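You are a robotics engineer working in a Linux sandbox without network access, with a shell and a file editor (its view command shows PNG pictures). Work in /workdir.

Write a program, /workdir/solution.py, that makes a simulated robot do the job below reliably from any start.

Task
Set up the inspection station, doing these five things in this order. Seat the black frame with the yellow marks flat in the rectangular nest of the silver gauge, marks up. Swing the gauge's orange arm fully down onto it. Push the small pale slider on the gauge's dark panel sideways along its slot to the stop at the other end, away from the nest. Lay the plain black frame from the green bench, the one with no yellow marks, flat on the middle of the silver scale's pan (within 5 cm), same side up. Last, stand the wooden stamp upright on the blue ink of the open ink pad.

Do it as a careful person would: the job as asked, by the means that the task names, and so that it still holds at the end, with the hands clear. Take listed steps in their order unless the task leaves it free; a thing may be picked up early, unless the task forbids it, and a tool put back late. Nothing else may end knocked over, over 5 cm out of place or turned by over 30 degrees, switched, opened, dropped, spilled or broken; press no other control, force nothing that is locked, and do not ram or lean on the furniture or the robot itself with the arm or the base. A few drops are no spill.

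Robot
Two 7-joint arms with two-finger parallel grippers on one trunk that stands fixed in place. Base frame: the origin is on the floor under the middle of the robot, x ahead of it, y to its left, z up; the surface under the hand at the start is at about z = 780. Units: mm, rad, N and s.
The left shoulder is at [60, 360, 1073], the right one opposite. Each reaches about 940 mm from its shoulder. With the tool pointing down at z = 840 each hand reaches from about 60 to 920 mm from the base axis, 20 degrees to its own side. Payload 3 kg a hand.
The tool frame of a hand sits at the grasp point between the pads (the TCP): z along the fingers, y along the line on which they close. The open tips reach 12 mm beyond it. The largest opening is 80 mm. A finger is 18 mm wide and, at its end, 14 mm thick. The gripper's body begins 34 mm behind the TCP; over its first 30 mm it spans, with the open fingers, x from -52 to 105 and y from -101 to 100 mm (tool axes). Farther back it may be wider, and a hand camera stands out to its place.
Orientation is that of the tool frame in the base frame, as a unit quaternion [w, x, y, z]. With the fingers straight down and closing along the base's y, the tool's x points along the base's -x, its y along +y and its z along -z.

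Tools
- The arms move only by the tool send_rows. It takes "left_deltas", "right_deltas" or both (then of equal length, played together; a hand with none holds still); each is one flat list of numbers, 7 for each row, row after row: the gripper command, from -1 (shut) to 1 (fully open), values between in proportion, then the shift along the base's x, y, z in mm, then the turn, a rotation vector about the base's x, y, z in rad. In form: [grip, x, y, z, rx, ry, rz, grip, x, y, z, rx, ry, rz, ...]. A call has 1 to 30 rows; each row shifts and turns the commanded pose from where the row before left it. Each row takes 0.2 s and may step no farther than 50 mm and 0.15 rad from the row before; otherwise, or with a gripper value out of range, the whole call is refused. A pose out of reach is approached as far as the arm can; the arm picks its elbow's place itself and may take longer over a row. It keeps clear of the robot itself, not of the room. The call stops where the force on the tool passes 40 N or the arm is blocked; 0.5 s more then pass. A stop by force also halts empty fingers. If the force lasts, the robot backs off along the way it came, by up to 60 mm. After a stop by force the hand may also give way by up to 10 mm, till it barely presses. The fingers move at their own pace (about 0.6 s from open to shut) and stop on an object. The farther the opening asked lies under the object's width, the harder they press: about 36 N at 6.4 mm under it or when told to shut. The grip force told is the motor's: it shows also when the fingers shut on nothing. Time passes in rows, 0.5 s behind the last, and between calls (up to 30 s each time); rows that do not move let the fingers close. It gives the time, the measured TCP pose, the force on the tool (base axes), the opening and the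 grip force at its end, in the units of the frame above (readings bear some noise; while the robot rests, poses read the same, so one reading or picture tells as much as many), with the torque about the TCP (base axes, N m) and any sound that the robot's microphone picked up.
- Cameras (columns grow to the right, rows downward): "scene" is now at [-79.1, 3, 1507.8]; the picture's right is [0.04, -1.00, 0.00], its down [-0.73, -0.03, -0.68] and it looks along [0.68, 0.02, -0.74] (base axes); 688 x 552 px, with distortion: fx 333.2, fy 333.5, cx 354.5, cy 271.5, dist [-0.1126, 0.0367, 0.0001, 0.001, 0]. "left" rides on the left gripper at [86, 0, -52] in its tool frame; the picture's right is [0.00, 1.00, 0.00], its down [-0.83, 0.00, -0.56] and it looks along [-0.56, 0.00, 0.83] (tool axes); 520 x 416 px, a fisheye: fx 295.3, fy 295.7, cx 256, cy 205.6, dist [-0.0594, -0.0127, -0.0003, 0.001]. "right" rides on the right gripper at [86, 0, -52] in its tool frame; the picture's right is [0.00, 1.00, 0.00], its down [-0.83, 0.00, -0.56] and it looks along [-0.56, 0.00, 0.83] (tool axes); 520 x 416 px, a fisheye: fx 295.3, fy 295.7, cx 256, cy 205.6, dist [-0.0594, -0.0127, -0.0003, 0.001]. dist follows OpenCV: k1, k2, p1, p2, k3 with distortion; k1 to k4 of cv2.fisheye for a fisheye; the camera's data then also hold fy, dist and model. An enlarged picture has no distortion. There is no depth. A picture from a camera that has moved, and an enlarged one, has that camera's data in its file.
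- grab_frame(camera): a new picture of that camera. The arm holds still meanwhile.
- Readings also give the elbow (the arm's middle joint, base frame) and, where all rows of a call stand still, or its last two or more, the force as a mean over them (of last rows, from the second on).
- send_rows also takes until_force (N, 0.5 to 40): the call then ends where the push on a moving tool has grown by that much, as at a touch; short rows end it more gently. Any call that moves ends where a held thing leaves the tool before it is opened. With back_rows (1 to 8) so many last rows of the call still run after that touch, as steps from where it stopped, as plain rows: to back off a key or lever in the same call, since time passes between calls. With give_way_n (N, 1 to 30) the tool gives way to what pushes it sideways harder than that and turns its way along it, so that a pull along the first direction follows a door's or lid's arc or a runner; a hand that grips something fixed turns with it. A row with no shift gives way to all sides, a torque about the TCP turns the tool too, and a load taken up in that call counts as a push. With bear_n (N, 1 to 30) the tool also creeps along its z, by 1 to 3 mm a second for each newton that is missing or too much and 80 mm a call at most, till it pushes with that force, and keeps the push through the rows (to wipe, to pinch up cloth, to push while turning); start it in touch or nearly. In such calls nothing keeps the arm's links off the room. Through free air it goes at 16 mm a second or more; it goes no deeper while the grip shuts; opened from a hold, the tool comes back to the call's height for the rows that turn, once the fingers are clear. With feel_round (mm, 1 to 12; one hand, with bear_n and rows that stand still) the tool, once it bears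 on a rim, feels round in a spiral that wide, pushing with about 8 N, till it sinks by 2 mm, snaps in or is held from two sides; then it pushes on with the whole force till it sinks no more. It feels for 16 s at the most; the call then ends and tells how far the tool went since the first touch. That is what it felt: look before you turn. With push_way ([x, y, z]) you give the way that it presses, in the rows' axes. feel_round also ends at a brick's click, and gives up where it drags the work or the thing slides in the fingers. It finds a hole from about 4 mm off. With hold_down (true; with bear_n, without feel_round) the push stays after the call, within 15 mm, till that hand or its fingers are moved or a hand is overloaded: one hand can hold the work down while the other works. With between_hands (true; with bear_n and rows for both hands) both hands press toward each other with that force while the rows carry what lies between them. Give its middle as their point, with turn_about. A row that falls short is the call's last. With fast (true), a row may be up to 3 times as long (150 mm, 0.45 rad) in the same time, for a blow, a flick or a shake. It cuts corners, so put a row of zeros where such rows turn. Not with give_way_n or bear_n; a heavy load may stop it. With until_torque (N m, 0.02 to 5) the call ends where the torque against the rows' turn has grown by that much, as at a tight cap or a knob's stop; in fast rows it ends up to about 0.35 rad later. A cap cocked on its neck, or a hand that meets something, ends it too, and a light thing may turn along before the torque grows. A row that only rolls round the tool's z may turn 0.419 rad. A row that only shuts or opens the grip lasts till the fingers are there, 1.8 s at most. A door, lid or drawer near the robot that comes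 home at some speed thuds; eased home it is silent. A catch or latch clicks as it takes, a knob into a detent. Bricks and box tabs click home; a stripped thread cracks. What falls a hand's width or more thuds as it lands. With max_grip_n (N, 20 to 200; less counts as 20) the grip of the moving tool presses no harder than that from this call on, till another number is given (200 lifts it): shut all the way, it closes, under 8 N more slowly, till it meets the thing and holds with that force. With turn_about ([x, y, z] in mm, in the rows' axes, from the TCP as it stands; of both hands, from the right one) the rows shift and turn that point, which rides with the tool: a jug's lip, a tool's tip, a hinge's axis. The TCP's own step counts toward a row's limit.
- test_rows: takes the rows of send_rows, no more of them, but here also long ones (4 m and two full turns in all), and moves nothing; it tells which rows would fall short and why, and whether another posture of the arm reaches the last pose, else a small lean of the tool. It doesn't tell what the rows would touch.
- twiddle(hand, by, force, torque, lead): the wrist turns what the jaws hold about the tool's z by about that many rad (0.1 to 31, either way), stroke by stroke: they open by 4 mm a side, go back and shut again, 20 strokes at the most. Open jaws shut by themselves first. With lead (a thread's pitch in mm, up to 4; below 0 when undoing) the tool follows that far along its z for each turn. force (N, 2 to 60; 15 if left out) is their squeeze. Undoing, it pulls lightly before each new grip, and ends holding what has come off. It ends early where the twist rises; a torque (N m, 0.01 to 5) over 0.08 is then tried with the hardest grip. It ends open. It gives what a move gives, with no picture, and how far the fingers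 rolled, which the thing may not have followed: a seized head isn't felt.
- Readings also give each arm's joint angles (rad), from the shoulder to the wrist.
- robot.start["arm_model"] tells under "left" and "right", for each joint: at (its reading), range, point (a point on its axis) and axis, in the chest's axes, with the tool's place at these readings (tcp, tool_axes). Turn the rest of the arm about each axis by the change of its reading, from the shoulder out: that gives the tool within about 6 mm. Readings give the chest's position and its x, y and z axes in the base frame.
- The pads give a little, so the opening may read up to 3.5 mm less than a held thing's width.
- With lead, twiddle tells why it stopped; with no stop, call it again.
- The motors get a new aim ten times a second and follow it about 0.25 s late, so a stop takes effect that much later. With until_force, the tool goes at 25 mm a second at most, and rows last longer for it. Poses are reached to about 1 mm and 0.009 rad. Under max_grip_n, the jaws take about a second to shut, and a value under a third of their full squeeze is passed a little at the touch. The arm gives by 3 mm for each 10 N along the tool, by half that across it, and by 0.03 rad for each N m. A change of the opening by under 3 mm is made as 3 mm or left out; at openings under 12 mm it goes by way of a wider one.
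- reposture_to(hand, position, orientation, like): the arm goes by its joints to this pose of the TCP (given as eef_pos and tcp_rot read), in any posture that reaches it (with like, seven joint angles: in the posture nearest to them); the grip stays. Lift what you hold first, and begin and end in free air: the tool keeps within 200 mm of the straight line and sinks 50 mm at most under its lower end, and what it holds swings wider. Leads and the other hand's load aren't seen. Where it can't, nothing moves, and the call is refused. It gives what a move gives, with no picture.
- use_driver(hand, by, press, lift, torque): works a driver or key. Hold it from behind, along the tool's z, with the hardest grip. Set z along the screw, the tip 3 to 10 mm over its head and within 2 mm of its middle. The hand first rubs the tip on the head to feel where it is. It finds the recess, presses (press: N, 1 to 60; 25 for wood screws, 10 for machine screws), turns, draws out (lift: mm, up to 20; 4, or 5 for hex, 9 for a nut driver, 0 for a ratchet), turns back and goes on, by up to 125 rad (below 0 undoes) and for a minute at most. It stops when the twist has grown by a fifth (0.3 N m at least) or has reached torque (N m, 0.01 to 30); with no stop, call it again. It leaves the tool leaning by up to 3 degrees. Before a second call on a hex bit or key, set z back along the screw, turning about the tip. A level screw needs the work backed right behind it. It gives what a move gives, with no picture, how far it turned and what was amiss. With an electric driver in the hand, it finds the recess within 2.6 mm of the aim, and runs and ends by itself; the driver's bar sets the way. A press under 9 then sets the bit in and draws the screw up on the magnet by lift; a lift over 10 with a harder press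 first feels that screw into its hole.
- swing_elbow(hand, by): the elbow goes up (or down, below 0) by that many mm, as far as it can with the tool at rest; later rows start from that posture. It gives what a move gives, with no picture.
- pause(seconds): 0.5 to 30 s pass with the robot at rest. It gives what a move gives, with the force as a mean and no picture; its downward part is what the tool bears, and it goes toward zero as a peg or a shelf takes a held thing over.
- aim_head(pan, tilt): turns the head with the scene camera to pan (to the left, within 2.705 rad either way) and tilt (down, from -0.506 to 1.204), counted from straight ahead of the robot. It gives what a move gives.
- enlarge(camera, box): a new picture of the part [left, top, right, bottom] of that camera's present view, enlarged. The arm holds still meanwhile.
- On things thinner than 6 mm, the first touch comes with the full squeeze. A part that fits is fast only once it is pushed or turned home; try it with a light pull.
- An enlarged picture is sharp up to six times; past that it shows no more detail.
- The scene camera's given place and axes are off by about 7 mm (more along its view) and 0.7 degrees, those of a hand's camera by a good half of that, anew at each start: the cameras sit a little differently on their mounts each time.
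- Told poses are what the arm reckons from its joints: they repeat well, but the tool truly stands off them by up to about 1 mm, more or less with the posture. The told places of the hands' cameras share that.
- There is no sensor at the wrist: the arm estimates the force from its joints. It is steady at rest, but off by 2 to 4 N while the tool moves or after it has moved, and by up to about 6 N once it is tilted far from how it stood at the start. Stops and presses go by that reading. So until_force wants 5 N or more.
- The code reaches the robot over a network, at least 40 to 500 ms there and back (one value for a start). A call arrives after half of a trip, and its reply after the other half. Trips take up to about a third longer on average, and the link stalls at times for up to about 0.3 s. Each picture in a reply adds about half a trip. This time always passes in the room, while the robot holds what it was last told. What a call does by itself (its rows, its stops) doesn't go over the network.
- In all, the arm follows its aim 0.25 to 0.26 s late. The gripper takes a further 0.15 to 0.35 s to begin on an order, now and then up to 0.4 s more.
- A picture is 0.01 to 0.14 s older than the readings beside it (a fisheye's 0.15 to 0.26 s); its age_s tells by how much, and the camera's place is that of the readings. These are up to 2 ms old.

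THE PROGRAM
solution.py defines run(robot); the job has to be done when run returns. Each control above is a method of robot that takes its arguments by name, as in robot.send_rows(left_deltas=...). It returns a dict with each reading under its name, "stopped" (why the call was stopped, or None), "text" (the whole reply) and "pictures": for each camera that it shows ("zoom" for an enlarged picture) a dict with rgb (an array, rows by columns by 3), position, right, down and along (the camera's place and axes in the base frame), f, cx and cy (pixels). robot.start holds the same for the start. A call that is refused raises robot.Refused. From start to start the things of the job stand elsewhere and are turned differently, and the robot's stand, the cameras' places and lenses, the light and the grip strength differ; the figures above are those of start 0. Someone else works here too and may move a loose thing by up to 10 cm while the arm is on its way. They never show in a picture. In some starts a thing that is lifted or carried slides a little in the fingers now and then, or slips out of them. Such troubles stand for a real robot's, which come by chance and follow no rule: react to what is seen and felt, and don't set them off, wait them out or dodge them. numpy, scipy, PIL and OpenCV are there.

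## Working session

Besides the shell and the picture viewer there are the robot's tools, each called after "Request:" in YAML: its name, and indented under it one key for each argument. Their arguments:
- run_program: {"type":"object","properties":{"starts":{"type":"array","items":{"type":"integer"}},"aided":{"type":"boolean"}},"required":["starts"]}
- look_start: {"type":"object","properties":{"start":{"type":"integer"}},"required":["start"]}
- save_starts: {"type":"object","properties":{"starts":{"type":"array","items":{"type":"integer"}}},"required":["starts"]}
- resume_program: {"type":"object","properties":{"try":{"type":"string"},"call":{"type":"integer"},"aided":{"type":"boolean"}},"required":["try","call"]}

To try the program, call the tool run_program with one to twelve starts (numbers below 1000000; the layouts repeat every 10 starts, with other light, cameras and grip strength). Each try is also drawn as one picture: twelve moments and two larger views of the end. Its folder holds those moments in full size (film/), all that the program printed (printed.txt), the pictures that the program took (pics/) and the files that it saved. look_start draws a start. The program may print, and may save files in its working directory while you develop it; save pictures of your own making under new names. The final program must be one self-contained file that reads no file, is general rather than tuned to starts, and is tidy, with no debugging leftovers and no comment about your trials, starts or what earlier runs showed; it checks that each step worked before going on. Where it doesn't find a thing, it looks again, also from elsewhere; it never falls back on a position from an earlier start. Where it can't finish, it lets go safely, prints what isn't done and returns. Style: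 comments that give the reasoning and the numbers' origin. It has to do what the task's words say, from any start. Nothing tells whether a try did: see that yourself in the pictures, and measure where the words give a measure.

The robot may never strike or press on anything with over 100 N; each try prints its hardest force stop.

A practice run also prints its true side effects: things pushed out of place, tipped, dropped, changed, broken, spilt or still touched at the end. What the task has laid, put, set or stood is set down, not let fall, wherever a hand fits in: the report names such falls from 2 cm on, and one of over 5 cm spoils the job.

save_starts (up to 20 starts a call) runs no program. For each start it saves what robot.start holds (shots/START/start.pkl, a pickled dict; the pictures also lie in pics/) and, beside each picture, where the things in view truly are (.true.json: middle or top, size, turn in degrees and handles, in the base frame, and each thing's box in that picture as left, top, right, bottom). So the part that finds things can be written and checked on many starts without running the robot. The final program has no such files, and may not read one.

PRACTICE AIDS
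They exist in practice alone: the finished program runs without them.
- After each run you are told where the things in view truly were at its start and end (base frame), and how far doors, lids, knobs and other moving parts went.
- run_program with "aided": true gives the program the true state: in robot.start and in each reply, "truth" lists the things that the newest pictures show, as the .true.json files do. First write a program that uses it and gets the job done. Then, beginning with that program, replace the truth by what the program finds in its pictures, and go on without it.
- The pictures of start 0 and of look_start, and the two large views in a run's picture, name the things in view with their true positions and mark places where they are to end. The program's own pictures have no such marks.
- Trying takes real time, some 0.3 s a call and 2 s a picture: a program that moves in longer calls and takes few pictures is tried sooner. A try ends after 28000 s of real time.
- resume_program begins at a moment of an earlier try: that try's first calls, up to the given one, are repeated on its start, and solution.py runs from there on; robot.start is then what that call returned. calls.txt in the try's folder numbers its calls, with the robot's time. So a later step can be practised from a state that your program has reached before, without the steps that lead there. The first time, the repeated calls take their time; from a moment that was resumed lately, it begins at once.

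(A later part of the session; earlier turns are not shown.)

Request:
run_program:
  starts: [20,21,22,23,25,26,27,28]
  aided: true

```text
start 20: the program ran to its end; ended at 1024 s after 440 calls; force stops 0; side effects: stamp tipped; stamp was dropped, not set down; rubber stamp was let fall 5 cm into its place; picture: runs/015_start20/film.png
truly, at the start (base frame, mm): yellow-marked master frame middle [565.0, 70.0, 798.0], turned 162.0 degrees; gauge nest top [785.0, 92.0, 792.0], turned -90.0 degrees; gauge arm middle [922.0, 85.0, 935.0], turned to 85.0 degrees (shut 0.0, open 108.0); gauge switch middle [760.0, -62.0, 833.0], slid to 0.0 (shut 0.0, open 18.0); plastic frame middle [333.0, -229.0, 798.0], turned -39.0 degrees; kitchen scale pan top [838.0, -270.0, 798.0], turned -90.0 degrees; rubber stamp middle [260.0, -40.0, 819.0], turned 94.0 degrees; ink pad top [253.0, 65.0, 794.0], turned 7.0 degrees; plastic offcut middle [515.0, 251.0, 787.0], turned -102.0 degrees; offcut tin middle [550.0, 235.0, 797.0], turned -87.0 degrees; blue wiping cloth middle [565.0, -320.0, 783.0], its own corners [[501.0, -263.0, 781.0], [500.0, -269.0, 783.0], [503.0, -269.0, 784.0], [506.0, -264.0, 786.0]], 27% lying open; plastic offcut middle [551.0, 251.0, 787.0], turned -85.0 degrees; plastic offcut middle [500.0, -169.0, 783.0], turned -87.0 degrees; sprue nippers middle [563.0, 352.0, 785.0], turned 6.0 degrees; kitchen scale tare button middle [707.0, -344.0, 799.0], slid to -0.0 (shut 0.0, open 2.0); plastic offcut middle [510.0, -109.0, 783.0], turned -63.0 degrees
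truly, at the end (base frame, mm): yellow-marked master frame middle [785.0, 93.0, 810.0], turned -90.0 degrees; gauge nest top [785.0, 92.0, 792.0], turned -90.0 degrees; gauge arm middle [837.0, 85.0, 851.0], turned to -0.2 degrees (shut 0.0, open 108.0); gauge switch middle [760.0, -80.0, 833.0], slid to 18.0 (shut 0.0, open 18.0); plastic frame middle [837.0, -271.0, 816.0], turned -90.0 degrees; kitchen scale pan top [838.0, -270.0, 798.0], turned -90.0 degrees; rubber stamp middle [442.0, -34.0, 802.0], turned -46.0 degrees; ink pad top [252.0, 67.0, 794.0], turned 7.0 degrees; count key middle [487.0, -509.0, 824.0], slid to -0.0 (shut 0.0, open 5.0); zero key middle [487.0, -534.0, 824.0], slid to -0.0 (shut 0.0, open 5.0); hand brush middle [520.0, -810.0, 919.0], turned -87.0 degrees; black nipper handle middle [556.0, 393.0, 785.0], turned to 20.0 degrees (shut 0.0, open 20.0)
truly, parts that move: gauge arm turns from 0 (shut) to 108 (open) degrees: 85 at the start, -0.2 to 85 on the way, -0.2 at the end; gauge switch slides from 0 (shut) to 18 (open) mm: 0 at the start, 0 to 18 on the way, 18 at the end; kitchen scale tare button slides from 0 (shut) to 2 (open) mm: -0 at the start, -0 to -0 on the way, -0 at the end; count key slides from 0 (shut) to 5 (open) mm: -0 at the start, -0 to -0 on the way, -0 at the end; black nipper handle turns from 0 (shut) to 20 (open) degrees: 20 at the start, 20 to 20 on the way, 20 at the end; zero key slides from 0 (shut) to 5 (open) mm: -0 at the start, -0 to -0 on the way, -0 at the end; small spray bottle trigger turns from 0 (shut) to 20 (open) degrees: -0 at the start, -0 to -0 on the way, -0 at the end; top drawer slides from 0 (shut) to 380 (open) mm: 0 at the start, 0 to 0 on the way, 0 at the end
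Trouble: the left hand lost its hold.
Trouble: the marked frame may have moved.
Trouble: the hand met something on its way down to the marked frame.
Trouble: the left hand lost its hold.
Trouble: the right hand lost its hold.
Trouble: the right hand lost its hold.
Trouble: the right hand lost its hold.
Trouble: the right hand lost its hold.
Trouble: no hand can take the stamp to the ink pad.
Trouble: no hand can take the stamp to the ink pad.
Trouble: no hand can take the stamp to the ink pad.
Trouble: no hand can take the stamp to the ink pad.
Trouble: no hand can take the stamp to the ink pad.
Trouble: no hand can take the stamp to the ink pad.
Trouble: no hand can take the stamp to the ink pad.
Trouble: no hand can take the stamp to the ink pad.
Trouble: no hand can take the stamp to the ink pad.
Trouble: no hand can take the stamp to the ink pad.
Trouble: no hand can take the stamp to the ink pad.
Trouble: no hand can take the stamp to the ink pad.
Not done: stand the stamp on the ink.

start 21: the program ran to its end; ended at 289 s after 116 calls; force stops 0; side effects: yellow-marked master frame was let fall 5 cm into its place; picture: runs/015_start21/film.png
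truly, at the start (base frame, mm): yellow-marked master frame middle [581.0, -131.0, 798.0], turned -179.0 degrees; gauge nest top [785.0, -108.0, 792.0], turned -90.0 degrees; gauge arm middle [922.0, -115.0, 935.0], turned to 85.0 degrees (shut 0.0, open 108.0); gauge switch middle [760.0, -262.0, 833.0], slid to 0.0 (shut 0.0, open 18.0); plastic frame middle [315.0, -483.0, 798.0], turned -15.0 degrees; kitchen scale pan top [838.0, -470.0, 798.0], turned -90.0 degrees; rubber stamp middle [449.0, -333.0, 819.0], turned 95.0 degrees; ink pad top [382.0, 0.0, 794.0], turned 8.0 degrees; offcut tin middle [550.0, 35.0, 797.0], turned -87.0 degrees; ink pad middle [377.0, 36.0, 788.0], turned 8.0 degrees; sprue nippers middle [563.0, 152.0, 785.0], turned 6.0 degrees
truly, at the end (base frame, mm): yellow-marked master frame middle [676.0, -145.0, 825.0], turned -92.0 degrees; gauge arm middle [922.0, -115.0, 935.0], turned to 85.0 degrees (shut 0.0, open 108.0); gauge switch middle [760.0, -262.0, 833.0], slid to 0.0 (shut 0.0, open 18.0); plastic frame middle [315.0, -483.0, 798.0], turned -15.0 degrees; kitchen scale pan top [838.0, -470.0, 798.0], turned -90.0 degrees; rubber stamp middle [449.0, -333.0, 819.0], turned 95.0 degrees; ink pad top [382.0, 0.0, 794.0], turned 8.0 degrees; stretch film roll middle [580.0, 760.0, 905.0], turned -90.0 degrees; count key middle [487.0, -709.0, 824.0], slid to -0.0 (shut 0.0, open 5.0); blue wiping cloth middle [565.0, -520.0, 783.0], its own corners [[501.0, -463.0, 781.0], [500.0, -469.0, 783.0], [503.0, -469.0, 784.0], [506.0, -464.0, 786.0]], 27% lying open; zero key middle [487.0, -734.0, 824.0], slid to -0.0 (shut 0.0, open 5.0)
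truly, parts that move: gauge arm turns from 0 (shut) to 108 (open) degrees: 85 at the start, 85 to 85 on the way, 85 at the end; gauge switch slides from 0 (shut) to 18 (open) mm: 0 at the start, 0 to 0 on the way, 0 at the end; count key slides from 0 (shut) to 5 (open) mm: -0 at the start, -0 to -0 on the way, -0 at the end; zero key slides from 0 (shut) to 5 (open) mm: -0 at the start, -0 to -0 on the way, -0 at the end; black nipper handle turns from 0 (shut) to 20 (open) degrees: 20 at the start, 20 to 20 on the way, 20 at the end
Trouble: the right hand lost its hold.
Trouble: the right hand lost its hold.
Trouble: the marked frame is nowhere to be seen.
Trouble: the marked frame is nowhere to be seen.
Not done: seat the marked frame in the nest; swing the gauge's arm down; push the slider to its stop; lay the plain frame on the scale; stand the stamp on the ink.

start 22: the program ran to its end; ended at 675 s after 289 calls; force stops 0; side effects: none; picture: runs/015_start22/film.png
truly, at the start (base frame, mm): yellow-marked master frame middle [513.0, 38.0, 798.0], turned 168.0 degrees; gauge nest top [785.0, 92.0, 792.0], turned -90.0 degrees; gauge arm middle [922.0, 85.0, 935.0], turned to 85.0 degrees (shut 0.0, open 108.0); gauge switch middle [760.0, -62.0, 833.0], slid to 0.0 (shut 0.0, open 18.0); plastic frame middle [295.0, -235.0, 798.0], turned -120.0 degrees; kitchen scale pan top [838.0, -270.0, 798.0], turned -90.0 degrees; rubber stamp middle [310.0, 12.0, 819.0], turned -149.0 degrees; ink pad top [323.0, 369.0, 794.0], turned 165.0 degrees; offcut tin middle [550.0, 235.0, 797.0], turned -87.0 degrees; plastic offcut middle [551.0, 251.0, 787.0], turned -85.0 degrees; plastic offcut middle [569.0, 223.0, 787.0], turned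 -83.0 degrees; plastic offcut middle [587.0, 251.0, 787.0], turned -69.0 degrees; plastic offcut middle [533.0, 223.0, 787.0], turned -85.0 degrees; plastic offcut middle [515.0, 251.0, 787.0], turned -102.0 degrees; sprue nippers middle [563.0, 352.0, 785.0], turned 6.0 degrees; black nipper handle middle [556.0, 393.0, 785.0], turned to 20.0 degrees (shut 0.0, open 20.0)
truly, at the end (base frame, mm): yellow-marked master frame middle [785.0, 93.0, 810.0], turned -90.0 degrees; gauge nest top [785.0, 92.0, 792.0], turned -90.0 degrees; gauge arm middle [837.0, 85.0, 851.0], turned to -0.2 degrees (shut 0.0, open 108.0); gauge switch middle [760.0, -80.0, 833.0], slid to 18.0 (shut 0.0, open 18.0); plastic frame middle [837.0, -269.0, 816.0], turned -90.0 degrees; kitchen scale pan top [838.0, -270.0, 798.0], turned -90.0 degrees; rubber stamp middle [322.0, 369.0, 833.0], turned -15.0 degrees; ink pad top [323.0, 369.0, 794.0], turned 165.0 degrees; count key middle [487.0, -509.0, 824.0], slid to -0.0 (shut 0.0, open 5.0); hand brush middle [520.0, -810.0, 919.0], turned -87.0 degrees; black nipper handle middle [556.0, 393.0, 785.0], turned to 20.0 degrees (shut 0.0, open 20.0)
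truly, parts that move: gauge arm turns from 0 (shut) to 108 (open) degrees: 85 at the start, -0.2 to 85 on the way, -0.2 at the end; gauge switch slides from 0 (shut) to 18 (open) mm: 0 at the start, 0 to 18 on the way, 18 at the end; black nipper handle turns from 0 (shut) to 20 (open) degrees: 20 at the start, 20 to 20 on the way, 20 at the end; kitchen scale tare button slides from 0 (shut) to 2 (open) mm: -0 at the start, -0 to -0 on the way, -0 at the end; count key slides from 0 (shut) to 5 (open) mm: -0 at the start, -0 to -0 on the way, -0 at the end; zero key slides from 0 (shut) to 5 (open) mm: -0 at the start, -0 to -0 on the way, -0 at the end; small spray bottle trigger turns from 0 (shut) to 20 (open) degrees: -0 at the start, -0 to -0 on the way, -0 at the end; top drawer slides from 0 (shut) to 380 (open) mm: 0 at the start, 0 to 0 on the way, 0 at the end
Trouble: the left hand lost its hold.
Trouble: the left hand lost its hold.
Trouble: the left hand lost its hold.
Trouble: the left hand lost its hold.
Trouble: the right hand lost its hold.
Trouble: the right hand lost its hold.
Trouble: the left hand lost its hold.
Trouble: the left hand lost its hold.
The inspection station is set up.

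start 23: the program ran to its end; ended at 856 s after 352 calls; force stops 0; side effects: none; picture: runs/015_start23/film.png
truly, at the start (base frame, mm): yellow-marked master frame middle [456.0, -184.0, 798.0], turned 9.0 degrees; gauge nest top [785.0, -108.0, 792.0], turned -90.0 degrees; gauge arm middle [922.0, -115.0, 935.0], turned to 85.0 degrees (shut 0.0, open 108.0); gauge switch middle [760.0, -262.0, 833.0], slid to 0.0 (shut 0.0, open 18.0); plastic frame middle [376.0, -503.0, 798.0], turned -5.0 degrees; kitchen scale pan top [838.0, -470.0, 798.0], turned -90.0 degrees; rubber stamp middle [282.0, -218.0, 819.0], turned 44.0 degrees; ink pad top [293.0, 87.0, 794.0], turned -62.0 degrees; plastic offcut middle [500.0, -369.0, 783.0], turned -87.0 degrees; plastic offcut middle [510.0, -309.0, 783.0], turned -63.0 degrees; offcut tin middle [550.0, 35.0, 797.0], turned -87.0 degrees; plastic offcut middle [533.0, 23.0, 787.0], turned -85.0 degrees; plastic offcut middle [515.0, 51.0, 787.0], turned -102.0 degrees; sprue nippers middle [563.0, 152.0, 785.0], turned 6.0 degrees; blue wiping cloth middle [565.0, -520.0, 783.0], its own corners [[501.0, -463.0, 781.0], [500.0, -469.0, 783.0], [503.0, -469.0, 784.0], [506.0, -464.0, 786.0]], 27% lying open; black nipper handle middle [556.0, 193.0, 785.0], turned to 20.0 degrees (shut 0.0, open 20.0)
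truly, at the end (base frame, mm): yellow-marked master frame middle [785.0, -108.0, 810.0], turned -90.0 degrees; gauge nest top [785.0, -108.0, 792.0], turned -90.0 degrees; gauge arm middle [837.0, -115.0, 851.0], turned to -0.2 degrees (shut 0.0, open 108.0); gauge switch middle [760.0, -280.0, 833.0], slid to 18.0 (shut 0.0, open 18.0); plastic frame middle [838.0, -468.0, 816.0], turned -90.0 degrees; kitchen scale pan top [838.0, -470.0, 798.0], turned -90.0 degrees; rubber stamp middle [292.0, 86.0, 833.0], turned 117.0 degrees; ink pad top [293.0, 87.0, 794.0], turned -62.0 degrees; stretch film roll middle [580.0, 760.0, 905.0], turned -90.0 degrees; count key middle [487.0, -709.0, 824.0], slid to -0.0 (shut 0.0, open 5.0); blue wiping cloth middle [565.0, -520.0, 783.0], its own corners [[501.0, -463.0, 781.0], [500.0, -467.0, 783.0], [503.0, -469.0, 785.0], [507.0, -464.0, 786.0]], 27% lying open; zero key middle [487.0, -734.0, 824.0], slid to -0.0 (shut 0.0, open 5.0); plastic offcut middle [500.0, -369.0, 783.0], turned -87.0 degrees
truly, parts that move: gauge arm turns from 0 (shut) to 108 (open) degrees: 85 at the start, -0.2 to 85 on the way, -0.2 at the end; gauge switch slides from 0 (shut) to 18 (open) mm: 0 at the start, 0 to 18 on the way, 18 at the end; black nipper handle turns from 0 (shut) to 20 (open) degrees: 20 at the start, 20 to 20 on the way, 20 at the end; count key slides from 0 (shut) to 5 (open) mm: -0 at the start, -0 to -0 on the way, -0 at the end; zero key slides from 0 (shut) to 5 (open) mm: -0 at the start, -0 to -0 on the way, -0 at the end; kitchen scale tare button slides from 0 (shut) to 2 (open) mm: -0 at the start, -0 to -0 on the way, -0 at the end; top drawer slides from 0 (shut) to 380 (open) mm: 0 at the start, 0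 to 0 on the way, 0 at the end; small spray bottle trigger turns from 0 (shut) to 20 (open) degrees: -0 at the start, -0 to -0 on the way, -0 at the end
Trouble: the right hand lost its hold.
Trouble: the right hand lost its hold.
Trouble: the right hand lost its hold.
Trouble: the plain frame may have moved.
Trouble: the right hand lost its hold.
Trouble: the right hand lost its hold.
Trouble: the stamp may have moved.
Trouble: the stamp may have moved.
Trouble: the hand met something on its way down to the stamp.
Trouble: the hand met something on its way down to the stamp.
Trouble: the right hand lost its hold.
The inspection station is set up.

start 25: the program ran to its end; ended at 580 s after 276 calls; force stops 0; side effects: plastic frame was let fall 4 cm into its place; picture: runs/015_start25/film.png
truly, at the start (base frame, mm): yellow-marked master frame middle [567.0, 24.0, 798.0], turned 13.0 degrees; gauge nest top [785.0, 92.0, 792.0], turned -90.0 degrees; gauge arm middle [922.0, 85.0, 935.0], turned to 85.0 degrees (shut 0.0, open 108.0); gauge switch middle [760.0, -62.0, 833.0], slid to 0.0 (shut 0.0, open 18.0); plastic frame middle [301.0, -321.0, 798.0], turned 19.0 degrees; kitchen scale pan top [838.0, -270.0, 798.0], turned -90.0 degrees; rubber stamp middle [398.0, -124.0, 819.0], turned 87.0 degrees; ink pad top [350.0, 387.0, 794.0], turned 87.0 degrees; offcut tin middle [550.0, 235.0, 797.0], turned -87.0 degrees; plastic offcut middle [569.0, 223.0, 787.0], turned -83.0 degrees; plastic offcut middle [551.0, 251.0, 787.0], turned -85.0 degrees; plastic offcut middle [533.0, 223.0, 787.0], turned -85.0 degrees; plastic offcut middle [515.0, 251.0, 787.0], turned -102.0 degrees; sprue nippers middle [563.0, 351.0, 785.0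], turned 6.0 degrees; blue wiping cloth middle [565.0, -320.0, 783.0], its own corners [[501.0, -263.0, 781.0], [500.0, -269.0, 783.0], [503.0, -269.0, 784.0], [506.0, -264.0, 786.0]], 27% lying open; plastic offcut middle [500.0, -169.0, 783.0], turned -87.0 degrees
truly, at the end (base frame, mm): yellow-marked master frame middle [786.0, 93.0, 810.0], turned -89.0 degrees; gauge nest top [785.0, 92.0, 792.0], turned -90.0 degrees; gauge arm middle [837.0, 85.0, 851.0], turned to -0.2 degrees (shut 0.0, open 108.0); gauge switch middle [760.0, -80.0, 833.0], slid to 18.0 (shut 0.0, open 18.0); plastic frame middle [838.0, -270.0, 816.0], turned -90.0 degrees; kitchen scale pan top [838.0, -270.0, 798.0], turned -90.0 degrees; rubber stamp middle [349.0, 387.0, 833.0], turned 87.0 degrees; ink pad top [350.0, 387.0, 794.0], turned 87.0 degrees; count key middle [487.0, -509.0, 824.0], slid to -0.0 (shut 0.0, open 5.0); hand brush middle [520.0, -810.0, 919.0], turned -87.0 degrees; black nipper handle middle [556.0, 393.0, 785.0], turned to 20.0 degrees (shut 0.0, open 20.0)
truly, parts that move: gauge arm turns from 0 (shut) to 108 (open) degrees: 85 at the start, -0.2 to 85 on the way, -0.2 at the end; gauge switch slides from 0 (shut) to 18 (open) mm: 0 at the start, 0 to 18 on the way, 18 at the end; black nipper handle turns from 0 (shut) to 20 (open) degrees: 20 at the start, 20 to 20 on the way, 20 at the end; count key slides from 0 (shut) to 5 (open) mm: -0 at the start, -0 to -0 on the way, -0 at the end; zero key slides from 0 (shut) to 5 (open) mm: -0 at the start, -0 to -0 on the way, -0 at the end; kitchen scale tare button slides from 0 (shut) to 2 (open) mm: -0 at the start, -0 to -0 on the way, -0 at the end; small spray bottle trigger turns from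 0 (shut) to 20 (open) degrees: -0 at the start, -0 to -0 on the way, -0 at the end; top drawer slides from 0 (shut) to 380 (open) mm: 0 at the start, 0 to 0 on the way, 0 at the end
Trouble: the marked frame may have moved.
Trouble: the left hand lost its hold.
Trouble: the left hand lost its hold.
Trouble: the right hand lost its hold.
Trouble: the right hand lost its hold.
Trouble: the left hand lost its hold.
Trouble: the left hand lost its hold.
The inspection station is set up.

start 26: the program ran to its end; ended at 622 s after 258 calls; force stops 0; side effects: none; picture: runs/015_start26/film.png
truly, at the start (base frame, mm): yellow-marked master frame middle [436.0, 61.0, 798.0], turned 91.0 degrees; gauge nest top [785.0, 92.0, 792.0], turned -90.0 degrees; gauge arm middle [922.0, 85.0, 935.0], turned to 85.0 degrees (shut 0.0, open 108.0); gauge switch middle [760.0, -62.0, 833.0], slid to 0.0 (shut 0.0, open 18.0); plastic frame middle [295.0, -274.0, 798.0], turned 55.0 degrees; kitchen scale pan top [838.0, -270.0, 798.0], turned -90.0 degrees; rubber stamp middle [345.0, 211.0, 819.0], turned -118.0 degrees; ink pad top [374.0, 393.0, 794.0], turned 98.0 degrees; sprue nippers middle [563.0, 352.0, 785.0], turned 6.0 degrees; black nipper handle middle [556.0, 393.0, 785.0], turned to 20.0 degrees (shut 0.0, open 20.0); plastic offcut middle [587.0, 251.0, 787.0], turned -69.0 degrees; plastic offcut middle [551.0, 251.0, 787.0], turned -85.0 degrees; offcut tin middle [550.0, 235.0, 797.0], turned -87.0 degrees; plastic offcut middle [569.0, 223.0, 787.0], turned -83.0 degrees; plastic offcut middle [515.0, 251.0, 787.0], turned -102.0 degrees; plastic offcut middle [533.0, 223.0, 787.0], turned -85.0 degrees
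truly, at the end (base frame, mm): yellow-marked master frame middle [785.0, 92.0, 810.0], turned -90.0 degrees; gauge nest top [785.0, 92.0, 792.0], turned -90.0 degrees; gauge arm middle [837.0, 85.0, 851.0], turned to -0.2 degrees (shut 0.0, open 108.0); gauge switch middle [760.0, -80.0, 833.0], slid to 18.0 (shut 0.0, open 18.0); plastic frame middle [839.0, -270.0, 816.0], turned -91.0 degrees; kitchen scale pan top [838.0, -270.0, 798.0], turned -90.0 degrees; rubber stamp middle [374.0, 394.0, 833.0], turned -81.0 degrees; ink pad top [374.0, 393.0, 794.0], turned 98.0 degrees; count key middle [487.0, -509.0, 824.0], slid to -0.0 (shut 0.0, open 5.0); zero key middle [487.0, -534.0, 824.0], slid to -0.0 (shut 0.0, open 5.0); hand brush middle [520.0, -810.0, 919.0], turned -87.0 degrees; black nipper handle middle [556.0, 393.0, 785.0], turned to 20.0 degrees (shut 0.0, open 20.0); ink pad middle [338.0, 388.0, 788.0], turned 98.0 degrees
truly, parts that move: gauge arm turns from 0 (shut) to 108 (open) degrees: 85 at the start, -0.2 to 85 on the way, -0.2 at the end; gauge switch slides from 0 (shut) to 18 (open) mm: 0 at the start, 0 to 18 on the way, 18 at the end; black nipper handle turns from 0 (shut) to 20 (open) degrees: 20 at the start, 20 to 20 on the way, 20 at the end; kitchen scale tare button slides from 0 (shut) to 2 (open) mm: -0 at the start, -0 to -0 on the way, -0 at the end; small spray bottle trigger turns from 0 (shut) to 20 (open) degrees: -0 at the start, -0 to -0 on the way, -0 at the end; count key slides from 0 (shut) to 5 (open) mm: -0 at the start, -0 to -0 on the way, -0 at the end; zero key slides from 0 (shut) to 5 (open) mm: -0 at the start, -0 to -0 on the way, -0 at the end; top drawer slides from 0 (shut) to 380 (open) mm: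 0 at the start, 0 to 0 on the way, 0 at the end
Trouble: the left hand lost its hold.
Trouble: the left hand lost its hold.
Trouble: the right hand lost its hold.
Trouble: the right hand lost its hold.
Trouble: the left hand lost its hold.
Trouble: the left hand lost its hold.
The inspection station is set up.

start 27: the program ran to its end; ended at 503 s after 226 calls; force stops 0; side effects: none; picture: runs/015_start27/film.png
truly, at the start (base frame, mm): yellow-marked master frame middle [415.0, -296.0, 798.0], turned -92.0 degrees; gauge nest top [785.0, -158.0, 792.0], turned -90.0 degrees; gauge arm middle [922.0, -165.0, 935.0], turned to 85.0 degrees (shut 0.0, open 108.0); gauge switch middle [760.0, -312.0, 833.0], slid to 0.0 (shut 0.0, open 18.0); plastic frame middle [395.0, -535.0, 798.0], turned -179.0 degrees; kitchen scale pan top [838.0, -520.0, 798.0], turned -90.0 degrees; rubber stamp middle [270.0, -202.0, 819.0], turned 49.0 degrees; ink pad top [387.0, -76.0, 794.0], turned -13.0 degrees; plastic offcut middle [515.0, 1.0, 787.0], turned -102.0 degrees; offcut tin middle [550.0, -15.0, 797.0], turned -87.0 degrees; ink pad middle [395.0, -41.0, 788.0], turned -13.0 degrees; sprue nippers middle [563.0, 101.0, 785.0], turned 6.0 degrees; black nipper handle middle [556.0, 143.0, 785.0], turned to 20.0 degrees (shut 0.0, open 20.0); plastic offcut middle [500.0, -419.0, 783.0], turned -87.0 degrees; plastic offcut middle [509.0, -359.0, 783.0], turned -63.0 degrees
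truly, at the end (base frame, mm): yellow-marked master frame middle [786.0, -157.0, 810.0], turned -90.0 degrees; gauge nest top [785.0, -158.0, 792.0], turned -90.0 degrees; gauge arm middle [837.0, -165.0, 851.0], turned to -0.2 degrees (shut 0.0, open 108.0); gauge switch middle [760.0, -330.0, 833.0], slid to 18.0 (shut 0.0, open 18.0); plastic frame middle [839.0, -520.0, 816.0], turned -90.0 degrees; kitchen scale pan top [838.0, -520.0, 798.0], turned -90.0 degrees; rubber stamp middle [386.0, -75.0, 833.0], turned -12.0 degrees; ink pad top [387.0, -76.0, 794.0], turned -13.0 degrees; stretch film roll middle [580.0, 710.0, 905.0], turned -90.0 degrees; plastic offcut middle [500.0, -419.0, 783.0], turned -87.0 degrees; blue wiping cloth middle [565.0, -570.0, 783.0], its own corners [[501.0, -513.0, 781.0], [500.0, -519.0, 783.0], [503.0, -519.0, 784.0], [506.0, -514.0, 786.0]], 27% lying open; plastic offcut middle [549.0, -395.0, 783.0], turned -23.0 degrees; emergency stop knob middle [748.0, 575.0, 860.0], slid to 0.0 (shut 0.0, open 7.0); plastic offcut middle [509.0, -359.0, 783.0], turned -63.0 degrees
truly, parts that move: gauge arm turns from 0 (shut) to 108 (open) degrees: 85 at the start, -0.2 to 85 on the way, -0.2 at the end; gauge switch slides from 0 (shut) to 18 (open) mm: 0 at the start, 0 to 18 on the way, 18 at the end; black nipper handle turns from 0 (shut) to 20 (open) degrees: 20 at the start, 20 to 20 on the way, 20 at the end; emergency stop knob slides from 0 (shut) to 7 (open) mm: 0 at the start, 0 to 0 on the way, 0 at the end; top drawer slides from 0 (shut) to 380 (open) mm: 0 at the start, 0 to 0 on the way, 0 at the end; kitchen scale tare button slides from 0 (shut) to 2 (open) mm: -0 at the start, -0 to -0 on the way, -0 at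 the end; small spray bottle trigger turns from 0 (shut) to 20 (open) degrees: -0 at the start, -0 to -0 on the way, -0 at the end; count key slides from 0 (shut) to 5 (open) mm: -0 at the start, -0 to -0 on the way, -0 at the end
Trouble: the right hand lost its hold.
Trouble: the right hand lost its hold.
Trouble: the right hand lost its hold.
Trouble: the right hand lost its hold.
Trouble: the right hand lost its hold.
The inspection station is set up.

start 28: the program ran to its end; ended at 736 s after 332 calls; force stops 0; side effects: plastic frame was let fall 4 cm into its place; picture: runs/015_start28/film.png
truly, at the start (base frame, mm): yellow-marked master frame middle [540.0, 257.0, 798.0], turned -90.0 degrees; gauge nest top [785.0, 292.0, 792.0], turned -90.0 degrees; gauge arm middle [922.0, 285.0, 935.0], turned to 85.0 degrees (shut 0.0, open 108.0); gauge switch middle [760.0, 138.0, 833.0], slid to 0.0 (shut 0.0, open 18.0); plastic frame middle [301.0, -85.0, 798.0], turned 28.0 degrees; kitchen scale pan top [838.0, -70.0, 798.0], turned -90.0 degrees; rubber stamp middle [395.0, 290.0, 819.0], turned -52.0 degrees; ink pad top [290.0, 511.0, 794.0], turned 13.0 degrees; blue wiping cloth middle [565.0, -120.0, 783.0], its own corners [[501.0, -63.0, 781.0], [500.0, -69.0, 783.0], [503.0, -69.0, 784.0], [506.0, -64.0, 786.0]], 27% lying open; count key middle [487.0, -309.0, 824.0], slid to -0.0 (shut 0.0, open 5.0); offcut tin middle [550.0, 435.0, 797.0], turned -87.0 degrees
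truly, at the end (base frame, mm): yellow-marked master frame middle [785.0, 292.0, 810.0], turned -90.0 degrees; gauge nest top [785.0, 292.0, 792.0], turned -90.0 degrees; gauge arm middle [837.0, 285.0, 851.0], turned to -0.2 degrees (shut 0.0, open 108.0); gauge switch middle [760.0, 120.0, 833.0], slid to 18.0 (shut 0.0, open 18.0); plastic frame middle [507.0, -76.0, 804.0], turned -38.0 degrees; kitchen scale pan top [838.0, -70.0, 798.0], turned -90.0 degrees; rubber stamp middle [395.0, 290.0, 819.0], turned -52.0 degrees; ink pad top [290.0, 511.0, 794.0], turned 13.0 degrees; hand brush middle [520.0, -610.0, 919.0], turned -87.0 degrees; zero key middle [487.0, -334.0, 824.0], slid to -0.0 (shut 0.0, open 5.0); offcut tin middle [550.0, 435.0, 797.0], turned -87.0 degrees; sprue nippers middle [563.0, 552.0, 785.0], turned 6.0 degrees; count key middle [487.0, -309.0, 824.0], slid to -0.0 (shut 0.0, open 5.0); black nipper handle middle [556.0, 593.0, 785.0], turned to 20.0 degrees (shut 0.0, open 20.0); dustpan middle [740.0, -620.0, 912.0], turned -90.0 degrees
truly, parts that move: gauge arm turns from 0 (shut) to 108 (open) degrees: 85 at the start, -0.2 to 85 on the way, -0.2 at the end; gauge switch slides from 0 (shut) to 18 (open) mm: 0 at the start, 0 to 18 on the way, 18 at the end; count key slides from 0 (shut) to 5 (open) mm: -0 at the start, -0 to -0 on the way, -0 at the end; black nipper handle turns from 0 (shut) to 20 (open) degrees: 20 at the start, 20 to 20 on the way, 20 at the end; zero key slides from 0 (shut) to 5 (open) mm: -0 at the start, -0 to -0 on the way, -0 at the end; top drawer slides from 0 (shut) to 380 (open) mm: 0 at the start, 0 to 0 on the way, 0 at the end; kitchen scale tare button slides from 0 (shut) to 2 (open)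 mm: -0 at the start, -0 to -0 on the way, -0 at the end; small spray bottle trigger turns from 0 (shut) to 20 (open) degrees: -0 at the start, -0 to -0 on the way, -0 at the end
Trouble: the left hand lost its hold.
Trouble: the right hand lost its hold.
Trouble: the plain frame may have moved.
Trouble: the fingers did not close on the plain frame.
Trouble: the fingers did not close on the plain frame.
Trouble: the fingers did not close on the plain frame.
Trouble: the fingers did not close on the plain frame.
Trouble: the fingers did not close on the plain frame.
Trouble: the fingers did not close on the plain frame.
Trouble: the fingers did not close on the plain frame.
Trouble: the fingers did not close on the plain frame.
Trouble: the fingers did not close on the plain frame.
Trouble: the fingers did not close on the plain frame.
Trouble: the left hand lost its hold.
Trouble: the left arm did not arrive (out of reach).
Not done: lay the plain frame on the scale; stand the stamp on the ink.
```

```bash
cd /workdir
F='s/stopped in row [0-9]+ \(\w+ hand\): //; s/the force on.*tool got/TOUCH/; s/; the commanded pose is now the measured one//'
echo == 25; grep -E "DEV|plan plain|across plain|recover|put" runs/015_start25/log.txt | sed -E "$F" | cut -c1-150 | tail -14 | head -10
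echo == 28; grep -E "DEV|plan plain|across plain|max_grip" runs/015_start28/log.txt | sed -E "$F" | cut -c1-165 | sed -n '7,17p'
echo == 21; grep -E "DEV|measure marked|survey" runs/015_start21/log.txt | cut -c1-130 | tail -22 | head -12
echo == 20; grep -E "DEV drop stamp|across stamp|spots|TEST" runs/015_start20/log.txt | cut -c1-170 | head -6
```

```text
== 25
[404s #175] DEV drop plain frame (762.9 -272.9 875.9)
[404s #175] put TROUBLE the right hand lost its hold
[407s #177] recover -> None
[420s #185] across plain frame 0.94 free ERR(-1.2 0.3 -0.4 0.0 0.2) dev 0.7 now (801.5 -272.8 798.0 -90.1 0.0) ERR(-1.5 0.2 0.0 -0.1 0.0)
[420s #186] plan plain frame 1 right scale (7.0 -73.8 29.0) from (672.6 6.9 827.0 83.1 -0.0 0.0) to (708.1 6.7 827.0 83.2 -0.0 0.0)
[450s #203] put -> None
[463s #211] across plain frame 0.96 free ERR(-1.3 0.1 -0.4 0.1 0.2) dev 1.1 now (836.3 -269.9 798.0 -90.2 0.0) ERR(-1.7 0.1 0.0 -0.2 0.0)
[497s #227] DEV drop stamp (481.0 120.2 900.3)
[497s #227] put TROUBLE the left hand lost its hold
[500s #229] recover -> None
== 28
[276s #110]   rows right {'max_grip_n': 200} None [342.1, -150.1, 809.3] F [0.6, 0.7, 1.0] w 2.6 {}
[283s #113] DEV drop plain frame (499.3 -132.8 870.2)
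[296s #121] plan plain frame 6 right scale (7.0 -73.8 29.0) from (474.5 28.1 809.0 112.3 -0.0 0.0) to (759.0 22.0 827.0 67.9 -0.0 0.0)
[319s #132] plan plain frame 6 right scale (7.0 -73.8 29.0) from (474.8 28.0 809.0 112.4 -0.0 0.0) to (759.1 22.0 827.0 68.0 -0.0 0.0)
[334s #138]   rows right {'max_grip_n': 200} None [479.5, -136.5, 809.6] F [1.2, -0.8, 1.2] w 6.7 {}
[348s #146] plan plain frame 15 right scale (55.0 -73.8 29.0) from (495.1 22.9 809.0 117.9 -0.0 0.0) to (742.7 18.6 827.0 71.3 -0.0 0.0)
[364s #152]   rows right {'max_grip_n': 200} None [516.0, -168.3, 808.8] F [-0.5, -1.2, 1.1] w 6.7 {}
[377s #160] plan plain frame 22 right scale (-41.0 -73.8 30.0) from (457.3 33.6 810.0 107.1 -10.0 0.0) to (768.2 16.5 828.0 163.4 -10.0 0.0)
[393s #166]   rows right {'max_grip_n': 200} None [437.1, -104.5, 810.0] F [0.0, -0.6, 1.5] w 6.7 {}
[406s #174] plan plain frame 30 right scale (7.0 -73.8 31.0) from (474.2 28.3 811.0 111.4 -20.0 0.0) to (813.7 15.5 829.0 164.4 -20.0 0.0)
[421s #180]   rows right {'max_grip_n': 200} None [478.4, -135.9, 811.5] F [0.8, -1.0, 2.6] w 6.7 {}
== 21
[22s #8] survey gaugeERR(-16.6 6.0 -9.6 0.5 0.0) scaleERR(-16.5 8.1 -3.4 1.0 0.0) marked frameERR(-18.9 5.7 -0.8 1.2 0.0) plain fr
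[54s #19]   measure marked frame 0.93 (580.9 -130.4 778.1 -178.5 2.8) ERR(0.1 -0.3 -1.9 0.5 2.8)
[54s #19]   measure marked frame 0.91 (580.9 -131.0 780.0 -178.6 0.0) ERR(-0.1 -0.0 0.0 0.4 0.0)
[61s #22]   measure marked frame 0.87 (581.1 -130.9 780.0 -178.7 0.0) ERR(0.1 0.1 0.0 0.3 0.0)
[61s #22]   measure marked frame 0.87 (581.1 -130.9 780.0 -178.7 0.0) ERR(0.1 0.1 0.0 0.3 0.0)
[89s #34] DEV drop marked frame (602.7 -155.9 880.7)
[100s #41]   measure marked frame 0.56 (673.3 -147.9 781.9 -91.8 15.7) ERR(16.4 9.2 -21.8 0.2 -2.3)
[106s #43]   measure marked frame 0.93 (657.9 -157.9 802.4 -92.3 16.8) ERR(0.7 -0.5 -1.4 -0.3 -1.2)
[116s #46]   measure marked frame 0.89 (657.9 -158.3 803.5 -92.3 18.4) ERR(0.2 -1.0 -0.4 -0.3 0.4)
[138s #57] DEV drop marked frame (662.5 -131.9 868.6)
[150s #64]   measure marked frame 0.21 (742.1 -125.5 792.0 -90.2 0.0) ERR(66.1 19.5 -15.0 1.8 -18.0)
[157s #66]   measure marked frame 0.18 (739.9 -128.5 792.0 -88.6 0.0) ERR(63.9 16.5 -15.0 3.4 -18.0)
== 20
[553s #230] DEV drop stamp (260.0 5.3 900.9)
[572s #239] across stamp 0.94 free ERR(-1.5 -0.4 -2.6 0.0 1.2) dev 3.3 now (243.1 -16.3 796.0 -35.0 90.0) ERR(-0.3 0.8 0.0 -0.0 1.0)
[588s #247] spots (430.0 0.0) (425.0 -120.0) (425.0 120.0) (550.0 -5.0)
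[612s #257] DEV drop stamp (382.5 6.8 901.4)
[629s #266] across stamp 0.93 free ERR(-0.4 1.0 1.3 0.0 0.4) dev 1.5 now (416.0 -5.8 814.4 133.2 107.6) ERR(-0.6 1.1 0.6 -0.0 -0.4)
[644s #274] spots (485.0 60.0) (350.0 -75.0) (375.0 110.0) (550.0 -45.0)
```

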